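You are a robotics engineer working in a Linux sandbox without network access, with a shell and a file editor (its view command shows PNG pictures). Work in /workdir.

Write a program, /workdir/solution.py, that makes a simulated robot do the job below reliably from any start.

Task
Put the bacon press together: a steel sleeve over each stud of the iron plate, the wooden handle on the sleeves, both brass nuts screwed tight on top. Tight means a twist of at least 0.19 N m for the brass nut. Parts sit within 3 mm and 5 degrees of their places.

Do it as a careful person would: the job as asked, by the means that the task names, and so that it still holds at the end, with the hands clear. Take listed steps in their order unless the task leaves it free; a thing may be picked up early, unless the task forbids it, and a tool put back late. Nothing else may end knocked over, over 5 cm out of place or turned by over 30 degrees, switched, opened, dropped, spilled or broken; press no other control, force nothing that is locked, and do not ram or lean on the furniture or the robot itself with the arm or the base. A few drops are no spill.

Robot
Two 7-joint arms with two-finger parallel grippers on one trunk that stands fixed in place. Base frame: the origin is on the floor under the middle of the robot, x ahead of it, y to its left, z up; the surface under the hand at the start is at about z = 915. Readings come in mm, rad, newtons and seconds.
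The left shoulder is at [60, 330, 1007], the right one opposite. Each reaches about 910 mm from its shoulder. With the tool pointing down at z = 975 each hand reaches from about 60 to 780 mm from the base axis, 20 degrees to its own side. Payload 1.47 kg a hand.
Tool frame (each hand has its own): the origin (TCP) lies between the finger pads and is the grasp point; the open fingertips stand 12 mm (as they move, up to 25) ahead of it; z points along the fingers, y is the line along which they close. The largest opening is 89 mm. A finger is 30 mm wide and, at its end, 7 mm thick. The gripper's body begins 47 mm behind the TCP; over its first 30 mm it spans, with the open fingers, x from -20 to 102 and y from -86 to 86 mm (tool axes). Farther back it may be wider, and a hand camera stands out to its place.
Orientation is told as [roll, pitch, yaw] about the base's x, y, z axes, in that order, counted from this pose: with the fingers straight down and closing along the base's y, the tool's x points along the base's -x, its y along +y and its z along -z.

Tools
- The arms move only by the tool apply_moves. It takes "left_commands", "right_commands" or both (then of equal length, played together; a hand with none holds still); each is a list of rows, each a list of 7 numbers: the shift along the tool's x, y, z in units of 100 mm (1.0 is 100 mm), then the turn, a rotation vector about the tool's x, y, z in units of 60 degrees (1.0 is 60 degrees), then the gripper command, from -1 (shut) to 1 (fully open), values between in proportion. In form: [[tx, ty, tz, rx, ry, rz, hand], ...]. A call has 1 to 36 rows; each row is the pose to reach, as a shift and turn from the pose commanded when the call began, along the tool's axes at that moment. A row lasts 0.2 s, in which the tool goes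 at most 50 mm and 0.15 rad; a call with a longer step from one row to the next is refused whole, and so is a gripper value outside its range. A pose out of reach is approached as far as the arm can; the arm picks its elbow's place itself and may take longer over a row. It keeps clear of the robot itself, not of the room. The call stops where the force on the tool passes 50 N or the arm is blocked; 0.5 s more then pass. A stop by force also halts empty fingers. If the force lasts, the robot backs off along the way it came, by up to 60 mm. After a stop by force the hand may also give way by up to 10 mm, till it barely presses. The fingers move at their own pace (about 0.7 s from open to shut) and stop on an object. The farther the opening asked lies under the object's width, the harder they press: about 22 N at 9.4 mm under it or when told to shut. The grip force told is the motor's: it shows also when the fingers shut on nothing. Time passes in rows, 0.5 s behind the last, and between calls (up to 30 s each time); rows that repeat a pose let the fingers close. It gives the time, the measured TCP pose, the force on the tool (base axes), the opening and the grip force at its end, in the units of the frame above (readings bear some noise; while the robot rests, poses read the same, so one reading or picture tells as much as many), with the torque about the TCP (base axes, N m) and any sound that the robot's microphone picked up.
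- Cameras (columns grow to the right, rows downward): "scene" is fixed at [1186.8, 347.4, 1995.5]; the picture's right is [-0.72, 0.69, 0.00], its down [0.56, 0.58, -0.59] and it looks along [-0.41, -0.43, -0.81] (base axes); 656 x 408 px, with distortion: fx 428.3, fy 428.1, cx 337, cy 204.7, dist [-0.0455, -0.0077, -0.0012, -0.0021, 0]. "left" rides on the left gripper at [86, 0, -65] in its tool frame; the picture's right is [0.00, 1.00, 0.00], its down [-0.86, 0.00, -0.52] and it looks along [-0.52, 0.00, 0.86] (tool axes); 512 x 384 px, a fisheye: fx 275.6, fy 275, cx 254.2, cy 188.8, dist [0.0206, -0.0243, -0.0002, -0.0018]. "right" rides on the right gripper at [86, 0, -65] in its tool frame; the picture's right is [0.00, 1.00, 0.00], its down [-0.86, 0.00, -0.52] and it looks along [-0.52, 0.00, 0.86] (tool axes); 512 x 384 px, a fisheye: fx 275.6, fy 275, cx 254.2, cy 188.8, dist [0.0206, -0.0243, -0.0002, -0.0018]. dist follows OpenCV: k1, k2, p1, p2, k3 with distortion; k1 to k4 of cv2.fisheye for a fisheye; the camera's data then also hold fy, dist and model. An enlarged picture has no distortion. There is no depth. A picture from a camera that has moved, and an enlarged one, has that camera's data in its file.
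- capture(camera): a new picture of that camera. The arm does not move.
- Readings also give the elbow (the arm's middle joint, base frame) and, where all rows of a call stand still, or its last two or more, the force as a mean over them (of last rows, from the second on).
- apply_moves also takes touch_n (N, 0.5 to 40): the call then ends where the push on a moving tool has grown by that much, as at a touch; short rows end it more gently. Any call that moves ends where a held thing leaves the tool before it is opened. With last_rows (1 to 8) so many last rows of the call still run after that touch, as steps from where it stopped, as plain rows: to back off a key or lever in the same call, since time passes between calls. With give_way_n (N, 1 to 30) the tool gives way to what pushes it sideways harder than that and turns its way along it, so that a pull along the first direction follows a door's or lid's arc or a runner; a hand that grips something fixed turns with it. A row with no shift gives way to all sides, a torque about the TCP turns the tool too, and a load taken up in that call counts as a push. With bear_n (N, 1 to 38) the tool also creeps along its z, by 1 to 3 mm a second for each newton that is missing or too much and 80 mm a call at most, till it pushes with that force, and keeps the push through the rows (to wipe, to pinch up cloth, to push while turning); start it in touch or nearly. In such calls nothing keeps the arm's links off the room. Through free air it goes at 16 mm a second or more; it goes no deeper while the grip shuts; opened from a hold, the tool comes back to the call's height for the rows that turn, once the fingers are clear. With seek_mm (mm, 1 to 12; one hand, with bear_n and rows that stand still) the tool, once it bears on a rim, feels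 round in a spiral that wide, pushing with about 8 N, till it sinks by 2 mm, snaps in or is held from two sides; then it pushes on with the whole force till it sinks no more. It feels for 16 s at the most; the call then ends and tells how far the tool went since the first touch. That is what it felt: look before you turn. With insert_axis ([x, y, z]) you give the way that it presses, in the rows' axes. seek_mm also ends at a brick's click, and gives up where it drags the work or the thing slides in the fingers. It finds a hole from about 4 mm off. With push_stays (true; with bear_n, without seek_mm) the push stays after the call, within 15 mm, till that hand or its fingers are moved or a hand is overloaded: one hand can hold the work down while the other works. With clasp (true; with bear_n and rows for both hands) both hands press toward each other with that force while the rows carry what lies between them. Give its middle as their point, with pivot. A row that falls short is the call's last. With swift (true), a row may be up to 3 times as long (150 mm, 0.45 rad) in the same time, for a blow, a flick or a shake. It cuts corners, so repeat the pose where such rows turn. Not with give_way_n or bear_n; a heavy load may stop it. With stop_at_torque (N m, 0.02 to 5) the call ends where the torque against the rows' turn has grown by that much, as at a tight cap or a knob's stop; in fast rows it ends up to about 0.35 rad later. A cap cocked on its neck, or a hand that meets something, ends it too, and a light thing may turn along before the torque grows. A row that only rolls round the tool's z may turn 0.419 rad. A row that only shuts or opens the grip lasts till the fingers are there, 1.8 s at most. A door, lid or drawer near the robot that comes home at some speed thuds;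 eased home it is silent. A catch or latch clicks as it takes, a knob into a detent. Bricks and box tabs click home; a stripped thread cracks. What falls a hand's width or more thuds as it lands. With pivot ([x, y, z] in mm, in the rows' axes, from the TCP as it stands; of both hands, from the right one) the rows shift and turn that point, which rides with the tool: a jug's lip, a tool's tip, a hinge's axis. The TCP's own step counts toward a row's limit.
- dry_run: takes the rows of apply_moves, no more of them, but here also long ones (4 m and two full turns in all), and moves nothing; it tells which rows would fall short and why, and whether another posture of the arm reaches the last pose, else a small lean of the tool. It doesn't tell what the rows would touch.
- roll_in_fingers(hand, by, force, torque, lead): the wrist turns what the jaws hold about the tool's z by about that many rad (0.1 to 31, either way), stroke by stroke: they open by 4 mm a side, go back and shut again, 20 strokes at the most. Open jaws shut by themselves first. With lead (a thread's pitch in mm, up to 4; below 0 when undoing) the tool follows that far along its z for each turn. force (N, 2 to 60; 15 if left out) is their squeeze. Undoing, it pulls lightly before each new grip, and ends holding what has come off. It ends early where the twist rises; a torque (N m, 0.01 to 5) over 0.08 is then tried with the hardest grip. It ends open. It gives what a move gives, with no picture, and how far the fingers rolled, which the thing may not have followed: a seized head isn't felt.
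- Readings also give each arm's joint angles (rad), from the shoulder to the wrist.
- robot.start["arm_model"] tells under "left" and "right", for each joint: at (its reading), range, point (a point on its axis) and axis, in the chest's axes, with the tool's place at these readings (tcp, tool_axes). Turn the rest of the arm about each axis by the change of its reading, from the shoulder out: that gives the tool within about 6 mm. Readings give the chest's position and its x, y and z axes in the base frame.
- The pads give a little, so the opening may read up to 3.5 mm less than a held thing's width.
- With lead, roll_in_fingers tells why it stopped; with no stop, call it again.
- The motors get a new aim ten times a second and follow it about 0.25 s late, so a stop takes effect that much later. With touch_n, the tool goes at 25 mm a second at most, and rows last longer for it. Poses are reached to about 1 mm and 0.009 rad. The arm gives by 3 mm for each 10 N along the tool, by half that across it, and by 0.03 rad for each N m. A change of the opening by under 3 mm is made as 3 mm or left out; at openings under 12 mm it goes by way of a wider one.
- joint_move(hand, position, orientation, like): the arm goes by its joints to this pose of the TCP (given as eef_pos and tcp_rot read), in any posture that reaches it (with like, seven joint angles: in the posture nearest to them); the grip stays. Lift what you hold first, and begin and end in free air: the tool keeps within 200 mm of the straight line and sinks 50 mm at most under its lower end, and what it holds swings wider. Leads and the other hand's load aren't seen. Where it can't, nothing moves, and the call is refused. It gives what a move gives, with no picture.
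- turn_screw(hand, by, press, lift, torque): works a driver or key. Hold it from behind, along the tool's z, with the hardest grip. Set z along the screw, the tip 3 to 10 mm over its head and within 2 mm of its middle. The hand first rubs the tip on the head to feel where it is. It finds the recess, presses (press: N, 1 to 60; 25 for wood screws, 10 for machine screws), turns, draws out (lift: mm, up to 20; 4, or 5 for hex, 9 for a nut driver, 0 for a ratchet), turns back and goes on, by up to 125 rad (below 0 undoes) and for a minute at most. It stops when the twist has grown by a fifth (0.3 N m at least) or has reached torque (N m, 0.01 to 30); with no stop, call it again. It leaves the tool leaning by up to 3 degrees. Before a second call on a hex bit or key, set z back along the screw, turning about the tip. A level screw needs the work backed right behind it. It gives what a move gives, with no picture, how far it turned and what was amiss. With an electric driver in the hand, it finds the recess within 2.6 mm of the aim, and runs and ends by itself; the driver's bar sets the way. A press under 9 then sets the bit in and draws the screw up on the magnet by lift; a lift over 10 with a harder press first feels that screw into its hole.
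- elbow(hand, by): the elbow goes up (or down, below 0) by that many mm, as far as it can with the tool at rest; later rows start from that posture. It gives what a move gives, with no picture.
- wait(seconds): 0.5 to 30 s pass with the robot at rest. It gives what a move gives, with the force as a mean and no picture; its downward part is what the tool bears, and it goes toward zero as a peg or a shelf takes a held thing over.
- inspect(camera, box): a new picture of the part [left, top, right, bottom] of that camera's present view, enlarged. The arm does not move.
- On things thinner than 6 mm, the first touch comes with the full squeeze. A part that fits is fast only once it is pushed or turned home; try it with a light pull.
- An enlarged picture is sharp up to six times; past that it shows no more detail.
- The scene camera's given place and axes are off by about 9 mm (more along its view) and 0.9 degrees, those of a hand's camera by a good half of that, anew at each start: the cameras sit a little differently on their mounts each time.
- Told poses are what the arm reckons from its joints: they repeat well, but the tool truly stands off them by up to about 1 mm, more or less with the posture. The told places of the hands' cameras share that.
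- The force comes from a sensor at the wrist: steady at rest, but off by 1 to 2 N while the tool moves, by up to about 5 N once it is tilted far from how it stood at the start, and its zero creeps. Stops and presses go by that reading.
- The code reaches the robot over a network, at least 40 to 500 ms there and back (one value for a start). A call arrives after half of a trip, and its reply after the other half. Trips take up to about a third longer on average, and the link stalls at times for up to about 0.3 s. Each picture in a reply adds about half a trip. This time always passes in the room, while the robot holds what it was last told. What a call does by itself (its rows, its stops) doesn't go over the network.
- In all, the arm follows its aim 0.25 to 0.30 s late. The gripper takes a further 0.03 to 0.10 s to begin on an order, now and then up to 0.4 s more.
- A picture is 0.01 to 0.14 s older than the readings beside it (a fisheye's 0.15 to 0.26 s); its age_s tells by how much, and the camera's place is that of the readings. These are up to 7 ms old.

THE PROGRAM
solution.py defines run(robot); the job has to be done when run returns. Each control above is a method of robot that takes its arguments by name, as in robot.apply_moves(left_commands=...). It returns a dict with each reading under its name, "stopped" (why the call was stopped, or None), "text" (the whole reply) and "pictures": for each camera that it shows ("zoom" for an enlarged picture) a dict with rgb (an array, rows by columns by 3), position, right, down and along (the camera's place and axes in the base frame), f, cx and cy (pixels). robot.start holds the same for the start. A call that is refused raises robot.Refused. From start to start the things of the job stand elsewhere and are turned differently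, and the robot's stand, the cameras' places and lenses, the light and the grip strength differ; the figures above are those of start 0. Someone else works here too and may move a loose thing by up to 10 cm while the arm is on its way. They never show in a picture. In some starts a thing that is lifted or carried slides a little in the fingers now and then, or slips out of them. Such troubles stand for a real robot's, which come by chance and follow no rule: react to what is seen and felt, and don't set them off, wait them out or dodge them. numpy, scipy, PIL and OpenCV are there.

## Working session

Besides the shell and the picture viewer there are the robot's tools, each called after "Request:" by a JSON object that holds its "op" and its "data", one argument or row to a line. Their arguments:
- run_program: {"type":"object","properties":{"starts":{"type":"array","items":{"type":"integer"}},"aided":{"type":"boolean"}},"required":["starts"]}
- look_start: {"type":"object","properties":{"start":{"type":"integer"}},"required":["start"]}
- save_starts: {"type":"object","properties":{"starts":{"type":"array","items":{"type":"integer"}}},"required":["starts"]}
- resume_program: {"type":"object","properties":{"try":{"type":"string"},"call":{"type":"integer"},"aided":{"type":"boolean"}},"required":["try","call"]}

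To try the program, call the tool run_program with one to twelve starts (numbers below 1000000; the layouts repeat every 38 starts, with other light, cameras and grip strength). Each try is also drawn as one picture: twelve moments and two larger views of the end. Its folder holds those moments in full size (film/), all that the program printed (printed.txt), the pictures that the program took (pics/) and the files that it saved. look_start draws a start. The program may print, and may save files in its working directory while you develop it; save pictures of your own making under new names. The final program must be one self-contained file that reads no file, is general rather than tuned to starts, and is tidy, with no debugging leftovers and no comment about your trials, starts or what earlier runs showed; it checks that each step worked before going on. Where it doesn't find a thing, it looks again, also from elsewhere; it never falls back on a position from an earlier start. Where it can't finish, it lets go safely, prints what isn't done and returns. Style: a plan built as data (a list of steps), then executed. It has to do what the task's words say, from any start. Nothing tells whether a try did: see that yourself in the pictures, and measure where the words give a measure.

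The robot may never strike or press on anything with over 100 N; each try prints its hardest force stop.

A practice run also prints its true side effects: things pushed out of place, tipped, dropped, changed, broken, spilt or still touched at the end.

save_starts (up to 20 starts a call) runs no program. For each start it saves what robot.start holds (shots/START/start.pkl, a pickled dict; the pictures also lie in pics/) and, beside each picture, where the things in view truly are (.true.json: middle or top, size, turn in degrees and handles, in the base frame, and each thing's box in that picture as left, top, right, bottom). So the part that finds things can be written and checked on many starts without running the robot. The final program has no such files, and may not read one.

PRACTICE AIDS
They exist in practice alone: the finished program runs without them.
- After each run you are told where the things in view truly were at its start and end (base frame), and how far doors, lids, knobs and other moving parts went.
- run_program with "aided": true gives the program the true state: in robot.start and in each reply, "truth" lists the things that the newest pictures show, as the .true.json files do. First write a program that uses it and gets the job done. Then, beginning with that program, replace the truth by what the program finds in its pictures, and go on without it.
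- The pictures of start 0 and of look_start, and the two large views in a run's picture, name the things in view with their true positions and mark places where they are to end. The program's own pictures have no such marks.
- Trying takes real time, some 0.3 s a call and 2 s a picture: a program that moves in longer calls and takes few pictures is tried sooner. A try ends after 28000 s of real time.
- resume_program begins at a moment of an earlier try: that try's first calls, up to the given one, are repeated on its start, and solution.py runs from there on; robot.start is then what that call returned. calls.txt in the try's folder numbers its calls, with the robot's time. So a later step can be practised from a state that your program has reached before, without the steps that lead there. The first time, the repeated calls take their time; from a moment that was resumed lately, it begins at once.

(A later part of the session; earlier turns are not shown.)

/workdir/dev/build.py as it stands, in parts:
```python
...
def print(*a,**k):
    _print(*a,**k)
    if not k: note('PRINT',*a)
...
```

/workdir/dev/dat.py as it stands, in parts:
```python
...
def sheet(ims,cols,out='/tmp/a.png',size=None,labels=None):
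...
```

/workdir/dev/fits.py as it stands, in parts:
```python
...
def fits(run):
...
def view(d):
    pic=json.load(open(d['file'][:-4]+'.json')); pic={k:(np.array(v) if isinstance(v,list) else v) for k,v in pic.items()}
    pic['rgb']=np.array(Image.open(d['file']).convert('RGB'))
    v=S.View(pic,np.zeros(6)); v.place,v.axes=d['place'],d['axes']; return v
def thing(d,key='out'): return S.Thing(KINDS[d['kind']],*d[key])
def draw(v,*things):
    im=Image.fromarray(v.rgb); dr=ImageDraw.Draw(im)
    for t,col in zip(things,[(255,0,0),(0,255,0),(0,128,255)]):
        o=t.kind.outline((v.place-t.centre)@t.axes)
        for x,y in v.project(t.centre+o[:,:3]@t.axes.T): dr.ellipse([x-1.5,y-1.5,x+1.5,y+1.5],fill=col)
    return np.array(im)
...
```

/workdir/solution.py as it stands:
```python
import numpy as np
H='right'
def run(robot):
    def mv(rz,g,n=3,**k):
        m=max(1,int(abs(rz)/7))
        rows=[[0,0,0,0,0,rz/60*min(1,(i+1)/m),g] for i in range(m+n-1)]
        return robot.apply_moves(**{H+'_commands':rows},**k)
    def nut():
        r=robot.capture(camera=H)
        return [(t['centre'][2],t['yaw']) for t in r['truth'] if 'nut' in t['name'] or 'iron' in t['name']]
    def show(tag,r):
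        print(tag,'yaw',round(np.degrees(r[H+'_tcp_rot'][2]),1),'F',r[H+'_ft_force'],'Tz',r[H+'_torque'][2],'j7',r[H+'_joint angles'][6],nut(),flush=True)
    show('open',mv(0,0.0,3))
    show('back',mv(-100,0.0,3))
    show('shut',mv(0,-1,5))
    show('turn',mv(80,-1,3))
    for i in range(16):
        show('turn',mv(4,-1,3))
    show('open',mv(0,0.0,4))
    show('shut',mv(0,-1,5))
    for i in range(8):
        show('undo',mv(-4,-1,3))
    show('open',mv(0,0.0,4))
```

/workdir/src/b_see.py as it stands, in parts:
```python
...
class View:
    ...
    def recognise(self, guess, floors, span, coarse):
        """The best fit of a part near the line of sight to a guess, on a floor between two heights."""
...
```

```bash
cd /workdir && python dev/build.py && cat > dev/t19.py <<'E'
from fits import *
ims=[]
for run,xyz in [('021_start6',[587.3,282.77,901.77]),('021_start6',[498.59,172.43,945.07]),('021_start18',[548.48,-205.94,944.39]),('021_start27',[535.14,-139.76,910.94])]:
    c=[d for d in fits(run) if np.linalg.norm(d['out'][0]-xyz)<0.2]
    d=c[-1]; print(d['file'],d['by'],d['out'][2:],d['guess'][0]); v=view(d); g=thing(d,'guess')
    k=g.kind
    o=v.recognise(g,[S.COUNTER-18,k.seat-k.height/2+10],15.,0.9 if k.round else 1.8); print(o.centre,o.score,o.support)
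    ims.append(draw(v,thing(d),o,g))
sheet(ims,2,size=600)
E
cd dev && python t19.py; grep -h '  found [hn]' ../runs/021*/log.txt | sed 's/array//; s/\[ */[/g' | awk '{print $3,$7,$8}' | sort | awk '{printf "%s | ", $0}' | cut -c1-2500
```

```text
/workdir/runs/021_start6/pics/094_zoom.png fit_as (1.0977825097148801, -0.03396191547776669) [552.96 284.5  943.5 ]
[587.18 282.66 901.81] 1.0979556275174822 -0.03331670777838075
/workdir/runs/021_start6/pics/072_zoom.png fit_as (1.6654436119048022, 0.9824418297051374) [505.37 170.81 934.5 ]
[498.62 172.43 945.01] 1.6672142324892907 0.9858628386193227
/workdir/runs/021_start18/pics/093_zoom.png fit_as (1.2352019418529359, 0.6833400372513934) [ 547.75 -205.42  953.75]
[ 553.75 -209.88  920.24] 1.4641930796968794 0.848133234914664
/workdir/runs/021_start27/pics/067_zoom.png fit_as (2.2220269969489954, 1.6682225829415256) [ 508.66 -100.65  953.75]
[ 535.14 -139.76  910.94] 2.2220269969489954 1.6682225829415256
handle 0.54 -0.17 | handle 0.73 -0.21 | handle 1.08 -0.07 | handle 1.1 -0.03 | handle 1.72 1.32 | handle 1.82 1.45 | handle 1.83 1.32 | handle 1.83 1.36 | handle 1.85 1.27 | handle 1.86 1.33 | handle 1.88 1.27 | handle 1.88 1.37 | handle 1.88 1.47 | handle 1.89 1.36 | handle 1.9 1.39 | handle 1.9 1.47 | handle 1.91 1.34 | handle 1.91 1.41 | handle 1.92 1.44 | handle 1.93 1.38 | handle 1.93 1.47 | handle 1.97 1.36 | handle 1.97 1.55 | handle 1.98 1.53 | handle 1.99 1.29 | handle 1.99 1.55 | handle 1.99 1.68 | handle 2.0 1.55 | handle 2.01 1.71 | handle 2.02 1.53 | handle 2.02 1.54 | handle 2.02 1.6 | handle 2.03 1.49 | handle 2.04 1.57 | handle 2.06 1.45 | handle 2.06 1.49 | handle 2.06 1.57 | handle 2.06 1.62 | handle 2.07 1.52 | handle 2.11 1.65 | handle 2.14 1.52 | handle 2.27 1.83 | handle 2.3 1.89 | handle ] 1.75 | handle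 ] 2.01 | nut 0.39 0.03 | nut 0.4 0.08 | nut 0.41 0.03 | nut 0.42 0.03 | nut 0.43 -0.02 | nut 0.46 -0.04 | nut 0.46 0.01 | nut 0.47 -0.01 | nut 0.47 0.1 | nut 0.48 -0.0 | nut 0.48 0.02 | nut 0.48 0.05 | nut 0.48 0.11 | nut 0.49 -0.0 | nut 0.49 -0.0 | nut 0.49 0.04 | nut 0.49 0.07 | nut 0.5 -0.0 | nut 0.5 -0.01 | nut 0.5 0.01 | nut 0.5 0.14 | nut 0.51 -0.06 | nut 0.51 0.05 | nut 0.52 -0.02 | nut 0.52 0.02 | nut 0.52 0.13 | nut 0.53 0.03 | nut 0.53 0.04 | nut 0.53 0.05 | nut 0.54 0.02 | nut 0.55 0.02 | nut 0.56 -0.01 | nut 0.56 0.05 | nut 0.56 0.1 | nut 0.58 0.02 | nut 0.58 0.05 | nut 0.59 0.01 | nut 0.59 0.19 | nut 0.6 -0.02 | nut 0.65 -0.07 | nut 0.65 0.05 | nut 0.66 -0.03 | nut 0.69 0.1 | nut 0.7 -0.0 | nut 0.71 -0.01 | nut 0.75 0.09 | nut 0.75 0.14 | nut 0.78 0.04 | nut 0.8 0.07 | nut 0.82 0.05 | nut 0.84 0.05 | nut 0.85 0.09 | nut 0.93 0.11 | nut 0.99 0.08 | nut 0.99 0.08 | nut 1.1 0.08 | nut 1.24 0.68 | nut 1.25 0.61 | nut 1.32 0.7 | nut 1.39 0.79 | nut 1.45 0.76 | nut 1.71 1.03 | nut 1.73 1.04 | nut 1.75 1.05 | nut 1.81 1.02 | nut 1.83 1.16 | nut 1.83 1.25 | nut 1.84 1.14 | nut 1.87 1.15 | nut 1.87 1.28 | nut 1.9 1.14 | nut 1.91 1.27 | nut 1.93 1.16 | nut 1.95 1.21 | nut 2.02 1.24 | nut 2.04 1.44 | nut 2.05 1.34 | nut 2.05 1.46 | nut 2.06 1.35 | nut 2.07 1.52 | nut 2.08 1.44 | nut 2.09 1.39 | nut 2.09 1.44 | nut 2.11 1.42 | nut 2.12 1.46 | nut 2.14 1.47 | nut 2.16 1.45 | nut 2.16 1.72 | nut 2.18 1.42 | nut 2.18 1.46 | nut 2.19 1.61 | nut 2.19 1.68 | nut 2.21 1.58 | nut 2.22 1.52 | nut 2.22 1.67 | nut 2.23 1.63 | nut 2.25 1.6 | nut 2.26 1.54 | nut 2.26 1.56 | nut 2.26 1.58 | nut 2.26 1.65 | nut 2.26 1.72 | nut 2.27 1.72 | nut 2.29 
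```

View /tmp/a.png

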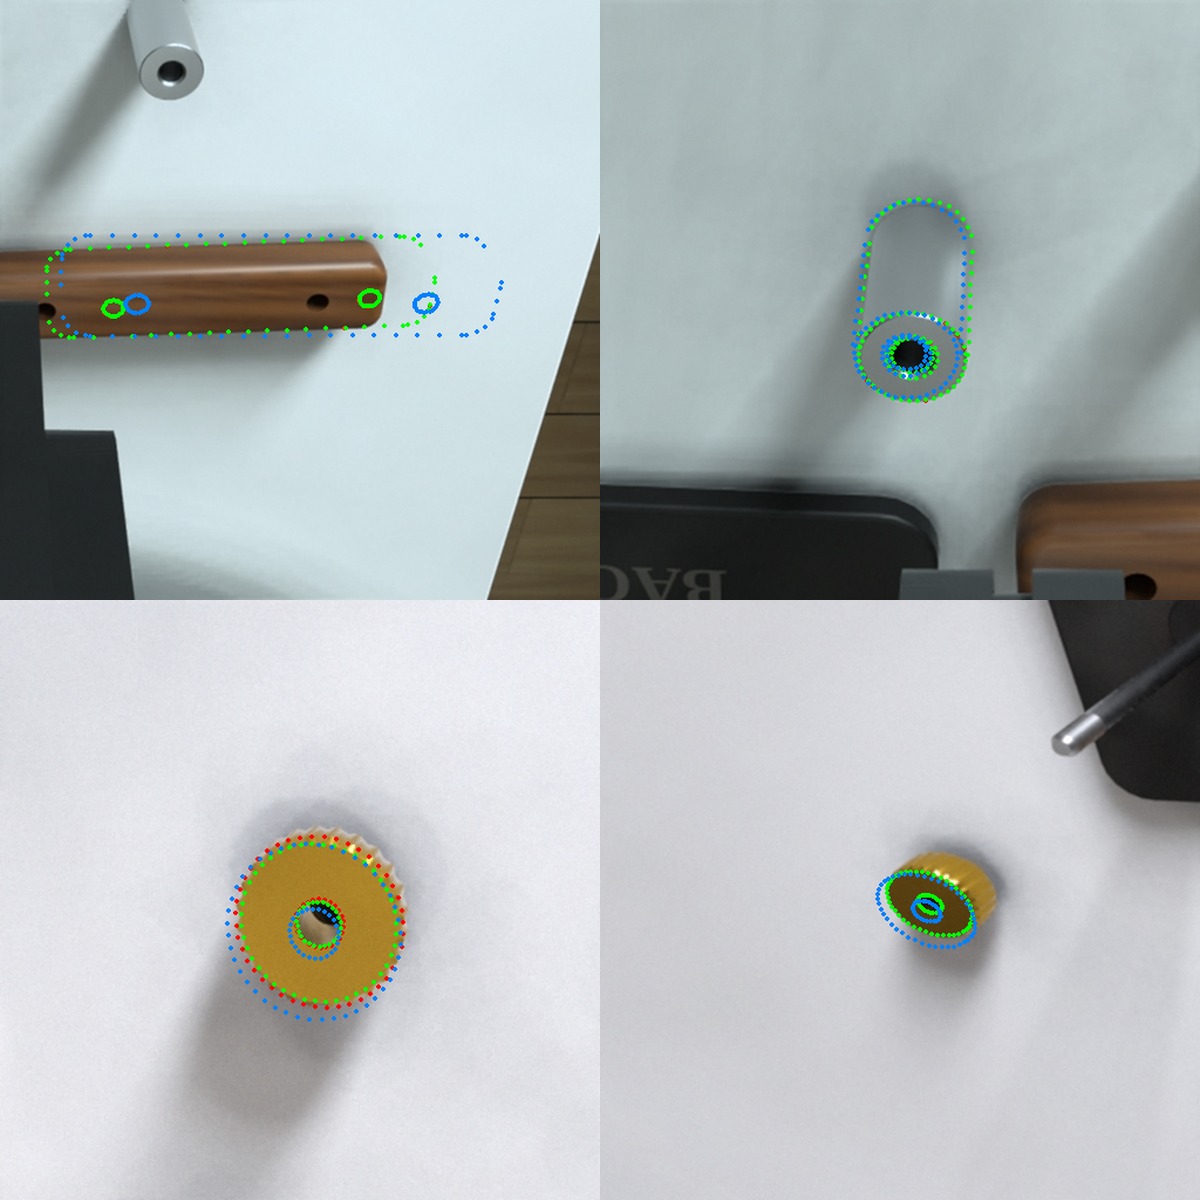

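```bash
cd /workdir && wc -l src/*.py && cat src/a_base.py && cat dev/build.py
```

```text
  187 src/a_base.py
  195 src/b_see.py
  268 src/c_hand.py
  475 src/d_job.py
 1125 total
"""Put the bacon press together: a sleeve on each stud, the handle on the sleeves, both nuts tight.

Lengths are in mm and angles in degrees unless a name or a robot call says otherwise.
"""
from dataclasses import dataclass, replace
from typing import Callable

import cv2
import numpy as np
from scipy.optimize import least_squares, minimize
from scipy.spatial.transform import Rotation

UP = np.array([0.0, 0.0, 1.0])
DOWN = np.diag([-1.0, 1.0, -1.0])
COUNTER = 915.0
STUD_TIP = COUNTER + 77.0
STUD_OFFSET = 45.0
HANDLE_TOP = COUNTER + 65.0
CLEAR = STUD_TIP + 14.0
FINGERTIP = 25.5
THREAD_PITCH = 1.0
FAINT, SURE = 0.6, 0.8
ALL_ROUND = 0.4


class Mishap(Exception):
    """A step did not turn out as meant and may be tried again."""


# Geometry

def unit(vector):
    return vector / np.linalg.norm(vector)


def turn(vector):
    return Rotation.from_rotvec(vector).as_matrix()


def yawed(degrees):
    return turn(UP * np.radians(degrees))


def wrap(degrees):
    return (degrees + 180.0) % 360.0 - 180.0


def bearing(vector):
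    return np.degrees(np.arctan2(vector[1], vector[0]))


def apart(a, b):
    return np.hypot(a[0] - b[0], a[1] - b[1])


def tool_axes(heading, lean=0.0):
    """Tool axes for a heading about the vertical and a lean that lifts the camera's side."""
    return Rotation.from_euler("yz", [lean, heading], degrees=True).as_matrix() @ DOWN


# Outlines: rows of a point and a tangent, about a thing's middle, for an eye at a given place

def ring(radius, centre, count, start=0.0, sweep=360.0):
    angle = np.radians(start + sweep * (np.arange(count) + 0.5) / count)
    out = np.c_[np.cos(angle), np.sin(angle), 0 * angle]
    return np.c_[centre + radius * out, np.cross(UP, out)]


def line(first, last, count):
    return np.c_[np.linspace(first, last, count), np.tile(unit(np.subtract(last, first)), (count, 1))]


def flanks(radius, top, bottom, eye, count):
    side = yawed(bearing(eye))[:, 1] * radius
    return np.vstack([line(s + UP * top, s + UP * bottom, count) for s in (side, -side)])


def slab(length, width, height, corner, fillet, eye):
    """Silhouette of a block with round corners and edges."""
    x, y, pieces = length / 2 - corner, width / 2 - corner, []
    for quarter, (a, b) in enumerate([(1, 1), (-1, 1), (-1, -1), (1, -1)]):
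        pieces.append(ring(corner, (a * x, b * y, 0), 4, 90.0 * quarter, 90.0))
    for s in (1, -1):
        pieces.append(line([s * x, s * width / 2, 0], [-s * x, s * width / 2, 0], 18))
        pieces.append(line([s * length / 2, -s * y, 0], [s * length / 2, s * y, 0], int(18 * y / x) + 2))
    points, tangents = np.hsplit(np.vstack(pieces), 2)
    out = np.cross(tangents, UP)
    slant = np.arctan2(((eye - points) * out).sum(1), eye[2])[:, None]
    drop = np.sign(slant) * (height / 2 - fillet) + fillet * np.sin(slant)
    return np.c_[points + out * fillet * (np.cos(slant) - 1) - UP * drop, tangents]


def sleeve_outline(eye):
    rise = np.degrees(np.arctan2(eye[2] - 18.0, np.hypot(eye[0], eye[1])))
    count = 20 if rise > 25.0 else 8
    pieces = [ring(8.62, UP * 18.0, 2 * count)]
    if rise > 12.0:
        pieces += [ring(4.12, UP * 18.0, count), ring(3.33, UP * 17.35, count)]
    if rise < 75.0:
        pieces += [flanks(9.0, 16.0, -16.0, eye, 10), ring(9.0, UP * -17.5, 14, bearing(eye) - 80.0, 160.0)]
    return np.vstack(pieces)


def nut_outline(eye):
    rise = np.degrees(np.arctan2(eye[2] - 7.5, np.hypot(eye[0], eye[1])))
    if rise > 25.0:
        return np.vstack([ring(11.93, UP * 7.5, 44), ring(3.39, UP * 7.5, 26)])
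    return np.vstack([ring(11.93, UP * 7.5, 20, bearing(eye) + 90.0, 180.0), flanks(12.7, 6.0, -6.0, eye, 8),
                      ring(11.93, UP * -7.5, 20, bearing(eye) - 90.0, 180.0)])


def handle_outline(eye):
    holes = [ring(3.55, (s * STUD_OFFSET, 0, 9.0), 26) for s in (1, -1)]
    return np.vstack(holes + [slab(135.4, 28.3, 18.0, 8.9, 2.2, eye)])


def plate_outline(eye):
    return slab(177.0, 111.0, 8.0, 13.7, 3.0, eye)


def stud_outline(eye):
    return np.vstack([ring(1.96, 0 * UP, 24), flanks(3.04, -2.0, -11.0, eye, 8),
                      ring(3.04, UP * -1.5, 12, bearing(eye) + 90.0, 180.0),
                      ring(3.04, UP * -11.65, 12, bearing(eye) - 90.0, 180.0)])


@dataclass(frozen=True)
class Kind:
    name: str
    outline: Callable
    length: float
    width: float
    height: float
    count: int = 1
    seat: float = 0.0
    bite: float = 0.0

    @property
    def round(self):
        return self.length == self.width


PLATE = Kind("plate", plate_outline, 177.0, 111.0, 8.0)
STUD = Kind("stud", stud_outline, 6.0, 6.0, 24.0)
SLEEVE = Kind("sleeve", sleeve_outline, 18.0, 18.0, 36.0, count=2, seat=COUNTER + 29.0, bite=20.0)
HANDLE = Kind("handle", handle_outline, 135.4, 28.0, 18.0, count=1, seat=COUNTER + 56.0, bite=15.5)
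NUT = Kind("nut", nut_outline, 26.0, 26.0, 15.0, count=2, seat=COUNTER + 78.0, bite=12.5)
PARTS = (HANDLE, NUT, SLEEVE)


@dataclass(frozen=True, eq=False)
class Thing:
    """A thing's middle and axes (z along its hole), and how well a picture bore out its outline.

    The score is the mean over the whole outline, the support the mean over its weaker half.
    """
    kind: Kind
    centre: np.ndarray
    axes: np.ndarray
    score: float = 0.0
    support: float = 0.0

    @property
    def upright(self):
        return abs(self.axes[2, 2]) > 0.7

    @property
    def depth(self):
        """How far its underside lies below its middle."""
        return (self.kind.height if self.upright else self.kind.width) / 2

    @property
    def credible(self):
        """Any corner looks like half of a fallen part, so that one has to show all round."""
        return self.score > SURE and (self.upright or self.support > ALL_ROUND)

    def at(self, height):
        return replace(self, centre=np.r_[self.centre[:2], height])

    def cloud(self):
        """Points that fill its shape."""
        kind = self.kind
        spans = [np.linspace(-s / 2, s / 2, int(s / 9) + 2) for s in (kind.length, kind.width, kind.height)]
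        points = np.stack(np.meshgrid(*spans), -1).reshape(-1, 3)
        if kind.round:
            points[:, :2] *= kind.width / 2 / np.maximum(np.hypot(points[:, :1], points[:, 1:2]), kind.width / 2)
        return self.centre + points @ self.axes.T
import sys
src=''.join(open('/workdir/src/'+f).read() for f in('a_base.py','b_see.py','c_hand.py','d_job.py'))
if 'final' in sys.argv:
    src=''.join(l for l in src.splitlines(True) if not l.rstrip().endswith('#D'))
else:
    src+='''

import time as _time
_T0=_time.time(); _LOG=[None]
np.set_printoptions(precision=2,suppress=True,linewidth=200,legacy='1.25')
def note(*a):
    if _LOG[0] is None: _LOG[0]=open('log.txt','w')
    print('%4d'%(_time.time()-_T0),*[round(x,2) if isinstance(x,float) else x for x in a],file=_LOG[0],flush=True)
_print=print
def print(*a,**k):
    _print(*a,**k)
    if not k: note('PRINT',*a)
_TRUTH=[]
def truth(thing):
    T=[t for t in _TRUTH if thing.kind.name in t['name']]
    if not T: return ''
    t=min(T,key=lambda t:np.linalg.norm(np.array(t['centre'])-thing.centre))
    return 'TRUE',thing.centre-t['centre'],t['tilt'],t['yaw']
import pickle as _pickle, sys as _sys
_REC=[None]; _COUNT=[0]
class _Spy:
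    def __init__(s,r): s._r=r; s.start=r.start; s.Refused=r.Refused
    def __getattr__(s,n):
        def call(**k):
            r=getattr(s._r,n)(**k)
            if r.get('truth'): _TRUTH[:]=r['truth']
            if n in('capture','inspect'):
                for p in r['pictures'].values(): p['number']=_COUNT[0]
                _COUNT[0]+=1
            for l in r['text'].splitlines():
                if 'sound' in l or 'thud' in l or 'crack' in l or 'click' in l: note('HEARD',l[:200])
            return r
        return call
_fit=View.fit
def _spyfit(s,thing,freedoms,coarse,*a,**k):
    out=_fit(s,thing,freedoms,coarse,*a,**k)
    if 'model' not in s.lens or thing.kind is PLATE:
        if _REC[0] is None: _REC[0]=open('fits.pkl','wb')
        _pickle.dump(dict(n=s.lens.get('number'),by=_sys._getframe(1).f_code.co_name,place=s.place,axes=s.axes,kind=thing.kind.name,guess=(thing.centre,thing.axes),out=(out.centre,out.axes,out.score,out.support),truth=list(_TRUTH),freedoms=freedoms,coarse=coarse),_REC[0]); _REC[0].flush()
    return out
View.fit=_spyfit
_run=run
def run(robot):
    cv2.setNumThreads(1)
    _run(_Spy(robot))
    note('cpu',_time.process_time())
'''
    for f in sys.argv[1:]: src+='\n'+open(f).read()
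open('/workdir/solution.py','w').write(src)
```

```bash
cd /workdir && cat src/b_see.py
```

```text
# Seeing

def sample(image, pixels):
    pixels = pixels.astype(np.float32)
    return cv2.remap(image, pixels[..., 0], pixels[..., 1], cv2.INTER_LINEAR)


def shift(direction, span):
    """A freedom for View.fit: a twist that moves an outline by about 1 mm, and how far to search."""
    return np.r_[direction, 0.0, 0.0, 0.0], span


def spin(axis, radius, degrees):
    return np.r_[0.0, 0.0, 0.0, axis / radius], np.radians(degrees) * radius


def level(kind, span, degrees=0.0):
    """Freedoms of a thing that stands on a level surface."""
    shifts = [shift([1.0, 0.0, 0.0], span), shift([0.0, 1.0, 0.0], span)]
    return shifts if kind.round else shifts + [spin(UP, kind.length / 2.5, degrees)]


class View:
    """A picture together with the corrected place of its camera."""

    def __init__(self, picture, fix):
        self.lens, self.rgb, self.slopes = picture, picture["rgb"], {}
        self.correct(fix)

    def correct(self, fix):
        told = np.array([self.lens[key] for key in ("right", "down", "along")]).T
        self.place, self.axes = self.lens["position"] + told @ fix[:3], told @ turn(fix[3:])
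        return self

    def project(self, points):
        return pixels_of((points - self.place) @ self.axes, self.lens)

    def scale(self, point):
        return self.lens["f"] / np.linalg.norm(point - self.place)

    def nearer(self, thing, rise):
        """The freedom along the line of sight, by so much height either way."""
        way = (self.place - thing.centre) / max(thing.kind.length, thing.kind.height)
        return shift(way, rise / abs(way[2]))

    def slid_to(self, thing, height):
        """The thing, moved along the line of sight until its middle is at a height."""
        sight = thing.centre + UP * thing.depth / 2 - self.place
        return replace(thing, centre=thing.centre + sight * (height - thing.centre[2]) / sight[2])

    def hides(self, points, point):
        """Whether any of some points lies on the line of sight through a point."""
        offsets, sight = points - self.place, unit(point - self.place)
        return (np.linalg.norm(offsets - np.outer(offsets @ sight, sight), axis=1) < 7.0).any()

    def edges(self, blur):
        """Structure tensor of the picture at a blur in pixels, and the level of its grain."""
        if blur not in self.slopes:
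            image = cv2.GaussianBlur(np.log(self.rgb.astype(np.float32) + 20.0), (0, 0), blur)
            gx, gy = cv2.Sobel(image, -1, 1, 0), cv2.Sobel(image, -1, 0, 1)
            tensor = np.dstack([(gx * gx).sum(2), (gx * gy).sum(2), (gy * gy).sum(2)])
            grain = np.sqrt(np.median(tensor[..., 0] + tensor[..., 2]))
            self.slopes[blur] = tensor, 1.5 * grain + 0.03 / blur
        return self.slopes[blur]

    def agreement(self, points, tangents, blur):
        """How well the picture's edges run along a line at each of its points (0: not at all)."""
        tensor, grain = self.edges(blur)
        pixels = self.project(points)
        way = self.project(points + 0.05 * tangents) - pixels
        x, y = np.moveaxis(way / (np.linalg.norm(way, axis=-1, keepdims=True) + 1e-9), -1, 0)
        xx, xy, yy = np.moveaxis(sample(tensor, pixels), -1, 0)
        along = np.maximum(xx * x * x + 2 * xy * x * y + yy * y * y, 0.0)
        across = np.maximum(xx + yy - along, 0.0)
        return np.log((np.sqrt(across) + grain) / (np.sqrt(along) + grain))

    def fit(self, thing, freedoms, coarse, starts=10):
        """The thing, moved within its freedoms to where its outline best lies on the picture's edges."""
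        outline = thing.kind.outline((self.place - thing.centre) @ thing.axes)
        points, tangents = outline[:, :3] @ thing.axes.T, outline[:, 3:] @ thing.axes.T
        twists, spans = (np.array(column) for column in zip(*freedoms))
        scale = self.scale(thing.centre)

        def scores(amounts, blur):
            moves = np.atleast_2d(amounts) @ twists
            back = turn(-moves[:, 3:])
            return self.agreement(thing.centre + moves[:, None, :3] + points @ back, tangents @ back, blur)

        def cost(amounts, blur):
            return np.maximum(np.abs(amounts) - spans - step, 0.0).sum() - scores(amounts, blur).mean()

        def refined(amounts, blurs):
            for blur in blurs:
                simplex = amounts + np.vstack([0 * amounts, np.eye(len(amounts)) * blur / scale])
                options = dict(initial_simplex=simplex, xatol=0.03, fatol=2e-3)
                amounts = minimize(cost, amounts, args=(blur,), method="Nelder-Mead", options=options).x
            return amounts

        step = max(coarse, 1.0 / scale)
        blurs = sorted({round(max(scale * mm, 1.0), 1) for mm in (0.7 * coarse, 0.3 * coarse, 0.1)}, reverse=True)
        grid = np.meshgrid(*[step * np.arange(-(span // step), span // step + 1) for span in spans])
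        grid = np.stack(grid, -1).reshape(-1, len(spans))
        batches = np.array_split(grid, len(grid) // 1000 + 1)
        order = np.argsort(np.concatenate([-scores(batch, blurs[0]).mean(1) for batch in batches]))
        ends = [refined(grid[index], blurs[-2:] if rank else blurs) for rank, index in enumerate(order[:starts])]
        best = min(ends, key=lambda amounts: cost(amounts, blurs[-1]))
        move, ranked = best @ twists, np.sort(scores(best, blurs[-1])[0])
        return Thing(thing.kind, thing.centre + move[:3], turn(move[3:]) @ thing.axes,
                     ranked.mean(), ranked[:len(ranked) // 2].mean())

    def recognise(self, guess, floors, span, coarse):
        """The best fit of a part near the line of sight to a guess, on a floor between two heights."""
        def fit_as(axes, freedoms, coarse):
            thing = replace(guess, axes=axes)
            thing = self.slid_to(thing, np.mean(floors) + thing.depth)
            depth = [self.nearer(thing, np.ptp(floors) / 2)] if np.ptp(floors) else []
            return self.fit(thing, level(guess.kind, span, 7.0) + freedoms + depth, coarse)

        fits = [fit_as(guess.axes, [], coarse)]
        if guess.kind.round and fits[0].support < SURE:
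            for yaw in bearing(self.place - guess.centre) + np.arange(-82.5, 90.0, 15.0):
                fits.append(fit_as(yawed(yaw) @ turn([0.0, np.pi / 2, 0.0]), [spin(UP, 15.0, 4.0)], 1.5 * coarse))
        return max(fits, key=lambda thing: thing.support + 0.3 * thing.score)


def pixels_of(local, lens):
    flat, depth = local[..., :2], local[..., 2:]
    if lens.get("model") == "fisheye":
        off = np.linalg.norm(flat, axis=-1, keepdims=True) + 1e-9
        angle = np.minimum(np.arctan2(off, depth), 1.35)
        flat = flat / off * angle * np.polyval(np.r_[lens["dist"][::-1], 1.0], angle ** 2)
    else:
        flat = flat / np.maximum(depth, 1.0)
    return flat * [lens["f"], lens.get("fy", lens["f"])] + [lens["cx"], lens["cy"]]


class Chart:
    """The counter from above, drawn from one picture, with the places where a part may lie."""
    PITCH = 2.0
    GROUND = np.stack(np.broadcast_arrays(np.arange(160.0, 900.0, PITCH)[:, None],
                                          np.arange(-600.0, 600.0, PITCH), COUNTER + 10.0), -1)

    def __init__(self, view, seen):
        colour = np.log(sample(view.rgb, view.project(self.GROUND)).astype(np.float32) + 8.0)
        light = colour.mean(2)
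        low, high = np.percentile(light[seen], [70, 92])
        colour -= np.median(colour[seen & (light >= low) & (light <= high)], axis=0)
        self.light = colour.mean(2)
        red, green, blue = np.moveaxis(colour, -1, 0)
        yellow = (green - blue > 0.56) & (red - green < 0.62 * (green - blue))
        self.masks = {NUT: seen & yellow, HANDLE: seen & (red - blue > 0.36) & ~yellow,
                      PLATE: seen & (self.light < -0.9) & (red - blue < 0.3)}
        white = self.shrunk(seen & (self.light > -0.55) & (red - blue < 0.25), 8.0)
        hull = np.zeros(seen.shape, np.uint8)
        if white.any():
            cv2.fillConvexPoly(hull, cv2.convexHull(cv2.findNonZero(white.astype(np.uint8))), 1)
        near = np.linalg.norm(self.GROUND[..., :2] - view.place[:2], axis=-1) < 420.0
        self.searched = self.shrunk(seen, 8.0) & near & ~self.shrunk(hull == 0, 25.0)
        self.bare = white & near & (np.hypot(*np.gradient(cv2.GaussianBlur(self.light, (0, 0), 1.0))) < 0.035)

    @classmethod
    def shrunk(cls, mask, distance):
        return cv2.distanceTransform(mask.astype(np.uint8), cv2.DIST_L2, 5) * cls.PITCH > distance

    def peaks(self, response, least, radius):
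        """Cells where a response peaks, strongest first."""
        size = 2 * int(radius / self.PITCH) + 1
        top = response >= cv2.dilate(response, np.ones((size, size)))
        kept = []
        for cell in sorted(map(tuple, np.argwhere(top & self.searched & (response > least))), key=response.item)[::-1]:
            if all(apart(cell, other) * self.PITCH > radius for other in kept):
                kept.append(cell)
        return kept

    def patches(self, kind):
        """Guesses for a kind of thing from its colour and size."""
        reach = int((kind.length / 2 + 30.0) / self.PITCH)
        offsets = np.moveaxis(np.mgrid[-reach:reach + 1, -reach:reach + 1], 0, -1) * self.PITCH
        yaws, responses = [0.0] if kind.round else np.arange(0.0, 180.0, 6.0), []
        for yaw in yaws:
            beyond = (np.abs(offsets @ yawed(yaw)[:2, :2]) - [kind.length / 2, kind.width / 2]).max(-1)
            inside, around = beyond < -2.0, (beyond > 6.0) & (beyond < 16.0)
            kernel = (inside / inside.sum() - 1.5 * around / around.sum()).astype(np.float32)
            responses.append(cv2.filter2D(self.masks[kind].astype(np.float32), -1, kernel))
        best = np.argmax(responses, axis=0)
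        cells = self.peaks(np.max(responses, axis=0), 0.2 if kind.round else 0.4, kind.length * 0.8)
        return [Thing(kind, self.GROUND[cell], yawed(yaws[best[cell]])) for cell in cells[:kind.count + 2]]

    def specks(self):
        """Guesses for a sleeve, which has no colour of its own: small things, plainest first."""
        corners = cv2.cornerMinEigenVal(cv2.GaussianBlur(self.light, (0, 0), 0.8), 7)
        cells = self.peaks(np.sqrt(np.maximum(corners, 0.0)), 0.012, 18.0)
        return [Thing(SLEEVE, self.GROUND[cell], np.eye(3)) for cell in cells]
```

```bash
cd /workdir && cat src/c_hand.py
```

```text
# Moving

class Hand:
    """One arm with its gripper and camera."""

    def __init__(self, robot, side):
        self.robot, self.side = robot, side
        self.sign = 1.0 if side == "left" else -1.0
        self.shoulder = np.array([60.0, 330.0 * self.sign, 1007.0])
        self.home = np.array([250.0, 420.0 * self.sign, 1170.0])
        self.posture = [float(angle) for angle in robot.start[side + "_joint angles"]]
        self.grip, self.held, self.fix, self.bias = 1.0, None, np.zeros(6), np.zeros(3)
        self.read(robot.start)
        self.lens = robot.start["pictures"][side]
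        told = View(self.lens, self.fix)
        self.mount, self.mount_axes = (told.place - self.tcp) @ self.axes, self.axes.T @ told.axes

    def read(self, reply):
        self.tcp = reply[self.side + "_eef_pos"] + self.bias
        self.axes = Rotation.from_euler("xyz", reply[self.side + "_tcp_rot"]).as_matrix() @ DOWN
        self.width = reply[self.side + "_grip_width"]
        self.force = np.array(reply[self.side + "_ft_force"], float)  #D
        self.torque = np.array(reply[self.side + "_torque"], float)  #D
        self.squeeze = reply[self.side + "_finger_force"]  #D
        self.wrist = np.degrees(reply[self.side + "_joint angles"][6])
        return reply

    def align(self, stands):
        """Split the camera's told offsets from the TCP into its place on the hand and a bias of the readings."""
        factors = np.vstack([np.c_[axes, np.eye(3)[:, :2]] for axes, _ in stands])
        solved = np.linalg.lstsq(factors, np.concatenate([offset for _, offset in stands]), rcond=None)[0]
        self.mount, self.bias = solved[:3], np.r_[solved[3:], 0.0]

    @property
    def heading(self):
        return bearing(self.axes[:, 1]) - 90.0

    def azimuth(self, point):
        return bearing(point - self.shoulder)

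    def wrist_at(self, tcp, axes):
        """About where the last joint would stand in a pose."""
        return self.sign * wrap(bearing(axes[:, 1]) - 90.0 - self.azimuth(tcp) - 166.0 * self.sign)

    def slack(self, tcp, axes):
        """How much farther the arm could stretch in a pose; below 0 the pose is out of reach."""
        to_wrist = tcp - 247.0 * axes[:, 2] - self.shoulder
        along = to_wrist @ axes[:, 2]
        return 648.8 - np.hypot(along, np.linalg.norm(to_wrist - along * axes[:, 2]) - 76.0)

    def strain(self, poses):
        """A cost for a set of poses that grows near the arm's limits."""
        slack = min(self.slack(*pose) for pose in poses)
        wrist = max(abs(self.wrist_at(*pose)) for pose in poses)
        if slack < 2.0 or wrist > 148.0:
            return np.inf
        return max(0.0, 35.0 - slack) / 12.0 + (wrist / 130.0) ** 4

    def drawn_in(self, tcp, axes):
        """The nearest place toward the shoulder that is within easy reach."""
        inward = yawed(self.azimuth(tcp))[:, 0] * -5.0
        for _ in range(80):
            if self.slack(tcp, axes) > 6.0:
                break
            tcp = tcp + inward
        return tcp

    def rows(self, rows, **options):
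        commands = [[float(value) for value in (*row, self.grip)] for row in rows]
        reply = self.read(self.robot.apply_moves(**{self.side + "_commands": commands}, **options))
        note('   mv', self.side[0], len(rows), options, self.tcp, 'w', self.width, self.squeeze, 'F', self.force, 'T', self.torque, reply['stopped'])  #D
        if self.held and self.width < self.held.kind.width - 6.0:
            name, self.held = self.held.kind.name, None
            raise Mishap(f"the {name} slipped out of the {self.side} hand")
        return reply["stopped"]

    def move(self, tcp, axes=None, opening=None, step=40.0, rest=1, **options):
        """Go straight to a pose; tells why the move was stopped, if it was."""
        if opening is not None:
            self.grip = np.clip(opening / 44.5 - 1.0, -1.0, 1.0)
        way = (tcp - self.tcp) @ self.axes
        swing = np.zeros(3) if axes is None else Rotation.from_matrix(self.axes.T @ axes).as_rotvec()
        count = int(np.clip(np.ceil(max(np.linalg.norm(way) / step, np.linalg.norm(swing) / 0.13)), 1, 36 - rest))
        last = np.r_[way / 100.0, swing / np.radians(60.0)]
        return self.rows([last * min(row / count, 1.0) for row in range(1, count + rest + 1)], **options)

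    def go(self, tcp, axes, **options):
        """Go through free air to a pose, turning the way that the wrist allows."""
        wrist = self.wrist + wrap(self.wrist_at(self.tcp, self.axes) - self.wrist)
        swing = self.sign * (self.wrist_at(tcp, axes) - wrist) + wrap(self.azimuth(tcp) - self.azimuth(self.tcp))
        legs = int(abs(swing) // 140.0) + 1
        for left in range(legs, 1, -1):
            if self.move(self.tcp + (tcp - self.tcp) / left, yawed(swing / legs) @ self.axes, rest=0, **options):
                raise Mishap(f"the {self.side} arm was stopped on its way")
        for _ in range(2):
            if self.move(tcp, axes, **options):
                raise Mishap(f"the {self.side} arm was stopped on its way")
            if np.linalg.norm(self.tcp - tcp) < 4.0 and np.abs(self.axes - axes).max() < 0.04:
                return
        raise Mishap(f"the {self.side} arm fell short of a pose")

    def settle(self, tcp, axes):
        """Go to a pose nearby and take out what is left of the arm's error."""
        self.go(tcp, axes, step=15.0)
        for _ in range(3):
            if apart(self.tcp, tcp) < 0.45 and np.abs(self.axes - axes).max() < 0.006:
                break
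            self.move(tcp, axes)

    def set_opening(self, opening):
        self.move(self.tcp, opening=opening, rest=4)

    def backed_off(self, tcp, axes):
        """The place behind a pose, along the tool, where the fingers pass over the studs."""
        lowest = tcp[2] + FINGERTIP * axes[2, 2] - 15.0 * abs(axes[2, 0])
        return tcp + axes[:, 2] * min(0.0, (CLEAR + 4.0 - lowest) / axes[2, 2])

    def withdraw(self):
        clear = self.backed_off(self.tcp, self.axes)
        if np.linalg.norm(clear - self.tcp) > 2.0:
            self.move(self.drawn_in(clear, self.axes), step=10.0)

    def park(self):
        if np.linalg.norm(self.tcp - self.home) > 10.0:
            self.withdraw()
            self.go(self.home, tool_axes(90.0 * self.sign))

    def unwind(self):
        """Rise and park by the joints, which frees the arm from an awkward posture."""
        self.move(self.drawn_in(np.r_[self.tcp[:2], self.home[2]], self.axes), step=20.0)
        self.read(self.robot.joint_move(hand=self.side, position=self.home.tolist(),
                                        orientation=[0.0, 0.0, self.sign * np.pi / 2], like=self.posture))
        note('   unwound', self.tcp, self.wrist)  #D

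    def view_of(self, picture):
        """The view in a picture of this hand's camera, which also tells best where the hand has come to rest."""
        told = View(picture, np.zeros(6))
        self.axes = told.axes @ self.mount_axes.T
        self.tcp = told.place - self.axes @ self.mount
        return told.correct(self.fix)

    def capture(self):
        return self.view_of(self.robot.capture(camera=self.side)["pictures"][self.side])

    def camera(self):
        place, axes = self.tcp + self.axes @ self.mount, self.axes @ self.mount_axes
        return place + axes @ self.fix[:3], axes @ turn(self.fix[3:])

    def look(self, thing, margin):
        """An enlarged picture of a thing and a margin round it."""
        place, axes = self.camera()
        pixels = pixels_of((thing.cloud() - place) @ axes, self.lens)
        size = np.array(self.lens["rgb"].shape[1::-1]) - 1
        half = np.ptp(pixels, axis=0).max() / 2 + margin * self.lens["f"] / np.linalg.norm(thing.centre - place)
        half = int(np.clip(half, 36, size.min() // 2))
        middle = np.clip((pixels.min(0) + pixels.max(0)) / 2, half, size - half).astype(int)
        reply = self.robot.inspect(camera=self.side, box=[int(edge) for edge in (*(middle - half), *(middle + half))])
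        return self.view_of(reply["pictures"]["zoom"])

    def sees(self, points):
        """Which points are in the camera's picture and not behind the shut fingers."""
        place, axes = self.camera()
        middle = np.array(self.lens["rgb"].shape[1::-1]) / 2
        off = pixels_of((points - place) @ axes, self.lens) - middle
        framed = (np.abs(off) < middle - 4.0).all(-1) & (np.linalg.norm(off, axis=-1) < self.lens["f"])
        eye, sight = (place - self.tcp) @ self.axes, (points - place) @ self.axes
        share = (17.0 - eye[0]) / np.minimum(sight[..., 0], -1e-6)
        y, z = eye[1] + share * sight[..., 1], eye[2] + share * sight[..., 2]
        hidden = (share < 1.0) & (z < 29.0) & (np.abs(y) < np.interp(z, [-36, -14, 12, 14], [90, 24, 20, 11]))
        return framed & ~hidden

    def take(self, thing):
        self.held = replace(thing, centre=(thing.centre - self.tcp) @ self.axes, axes=self.axes.T @ thing.axes)

    def load(self):
        """The held part in the base frame."""
        return replace(self.held, centre=self.tcp + self.axes @ self.held.centre, axes=self.axes @ self.held.axes)

    def raise_load(self):
        self.move(self.tcp + carried(self.load()).centre - self.load().centre, step=10.0)

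    def release(self):
        kind, self.held = self.held.kind, None
        self.set_opening(opening_for(kind))
        self.withdraw()

    def rolling_pose(self, nut, heading):
        """Fingertips round a nut and just above the handle, tipped outward no more than the arm's reach needs."""
        for tip in np.radians(np.arange(7.0)):
            axes = turn(-tip * yawed(self.azimuth(nut.centre))[:, 1]) @ tool_axes(heading)
            tcp = nut.at(HANDLE_TOP + 5.0 + 27.0 * tip).centre - FINGERTIP * axes[:, 2]
            if self.slack(tcp, axes) > 8.0:
                break
        return tcp, axes

    def roll(self, nut, angle, twist):
        """Roll a nut in the fingers by up to so many rad; tells whether the wrist felt the twist in N m."""
        self.settle(*self.rolling_pose(nut, self.heading))
        reply = self.read(self.robot.roll_in_fingers(hand=self.side, by=angle, lead=THREAD_PITCH, torque=twist))
        note(' roll', angle, twist, self.tcp - nut.centre, reply[self.side + '_tcp_rot'], reply.get('fingers rolled'), reply.get('strokes'), reply['stopped'])  #D
        return "torque asked" in (reply["stopped"] or "")


# Choosing grips

@dataclass(frozen=True, eq=False)
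class Grip:
    """A tool pose that takes a part, and the part as it then lies in the tool's frame."""
    tcp: np.ndarray
    axes: np.ndarray
    held: Thing
    lean: float


def pose_for(held, target):
    """The tool pose that brings a held part to a target."""
    axes = target.axes @ held.axes.T
    return target.centre - axes @ held.centre, axes


def carried(thing):
    """The thing at the height where it passes over the studs."""
    return thing.at(max(CLEAR + thing.depth, thing.centre[2]))


def grip_on(part, heading, lean):
    kind, axes, slope = part.kind, tool_axes(heading, lean), np.sin(np.radians(abs(lean)))
    if part.upright:
        touch, final_lean = -0.2 * lean, lean
        rise = max(kind.height / 2 - kind.bite, 2.5 + (15.0 + touch) * slope - kind.height / 2)
    else:
        touch, final_lean = np.sign(lean) * ((kind.width / 2 - 2.0) / slope - 15.0), lean - 90.0 * np.sign(lean)
        rise = 0.0
    tcp = part.centre + UP * rise - axes @ [touch, 0.0, FINGERTIP]
    return Grip(tcp, axes, Thing(kind, (part.centre - tcp) @ axes, tool_axes(0.0, final_lean).T), lean)


def grips_on(part):
    if not part.upright:
        headings, leans = bearing(part.axes[:, 2]) + np.array([0.0, 180.0]), (-28.0, 62.0)
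    elif part.kind.round:
        headings, leans = np.arange(0.0, 360.0, 15.0), (0.0, 10.0, 20.0, 30.0)
    else:
        headings, leans = bearing(part.axes[:, 0]) + np.array([0.0, 180.0]), (0.0, 10.0, 20.0, 30.0)
    return [grip_on(part, heading, lean) for heading in headings for lean in leans]


def opening_for(kind):
    return kind.width + 18.0


def clearance(tcp, axes, opening, points):
    """Least distance between the gripper and some points."""
    gap = opening / 2
    boxes = np.array([[-15, 15, gap + 8, 3, 26], [-15, 15, gap + 18, -20, 3], [-20, 20, gap + 42, -77, -20],
                      [20, 102, 35, -95, -47], [-45, 45, 66, -250, -77]])
    x, y, z = ((points - tcp) @ axes).T[:, :, None]
    beyond = [np.maximum(boxes[:, 0] - x, x - boxes[:, 1]), np.abs(y) - boxes[:, 2],
              np.maximum(boxes[:, 3] - z, z - boxes[:, 4])]
    return np.linalg.norm(np.maximum(beyond, 0.0), axis=0).min()


def crowding(tcp, axes, kind, obstacles):
    """A cost that grows as the open gripper comes near other things."""
    room = clearance(tcp, axes, opening_for(kind), obstacles)
    return max(0.0, 16.0 - room) / 3.0 + (0.0 if room > 2.0 else 20.0)
```

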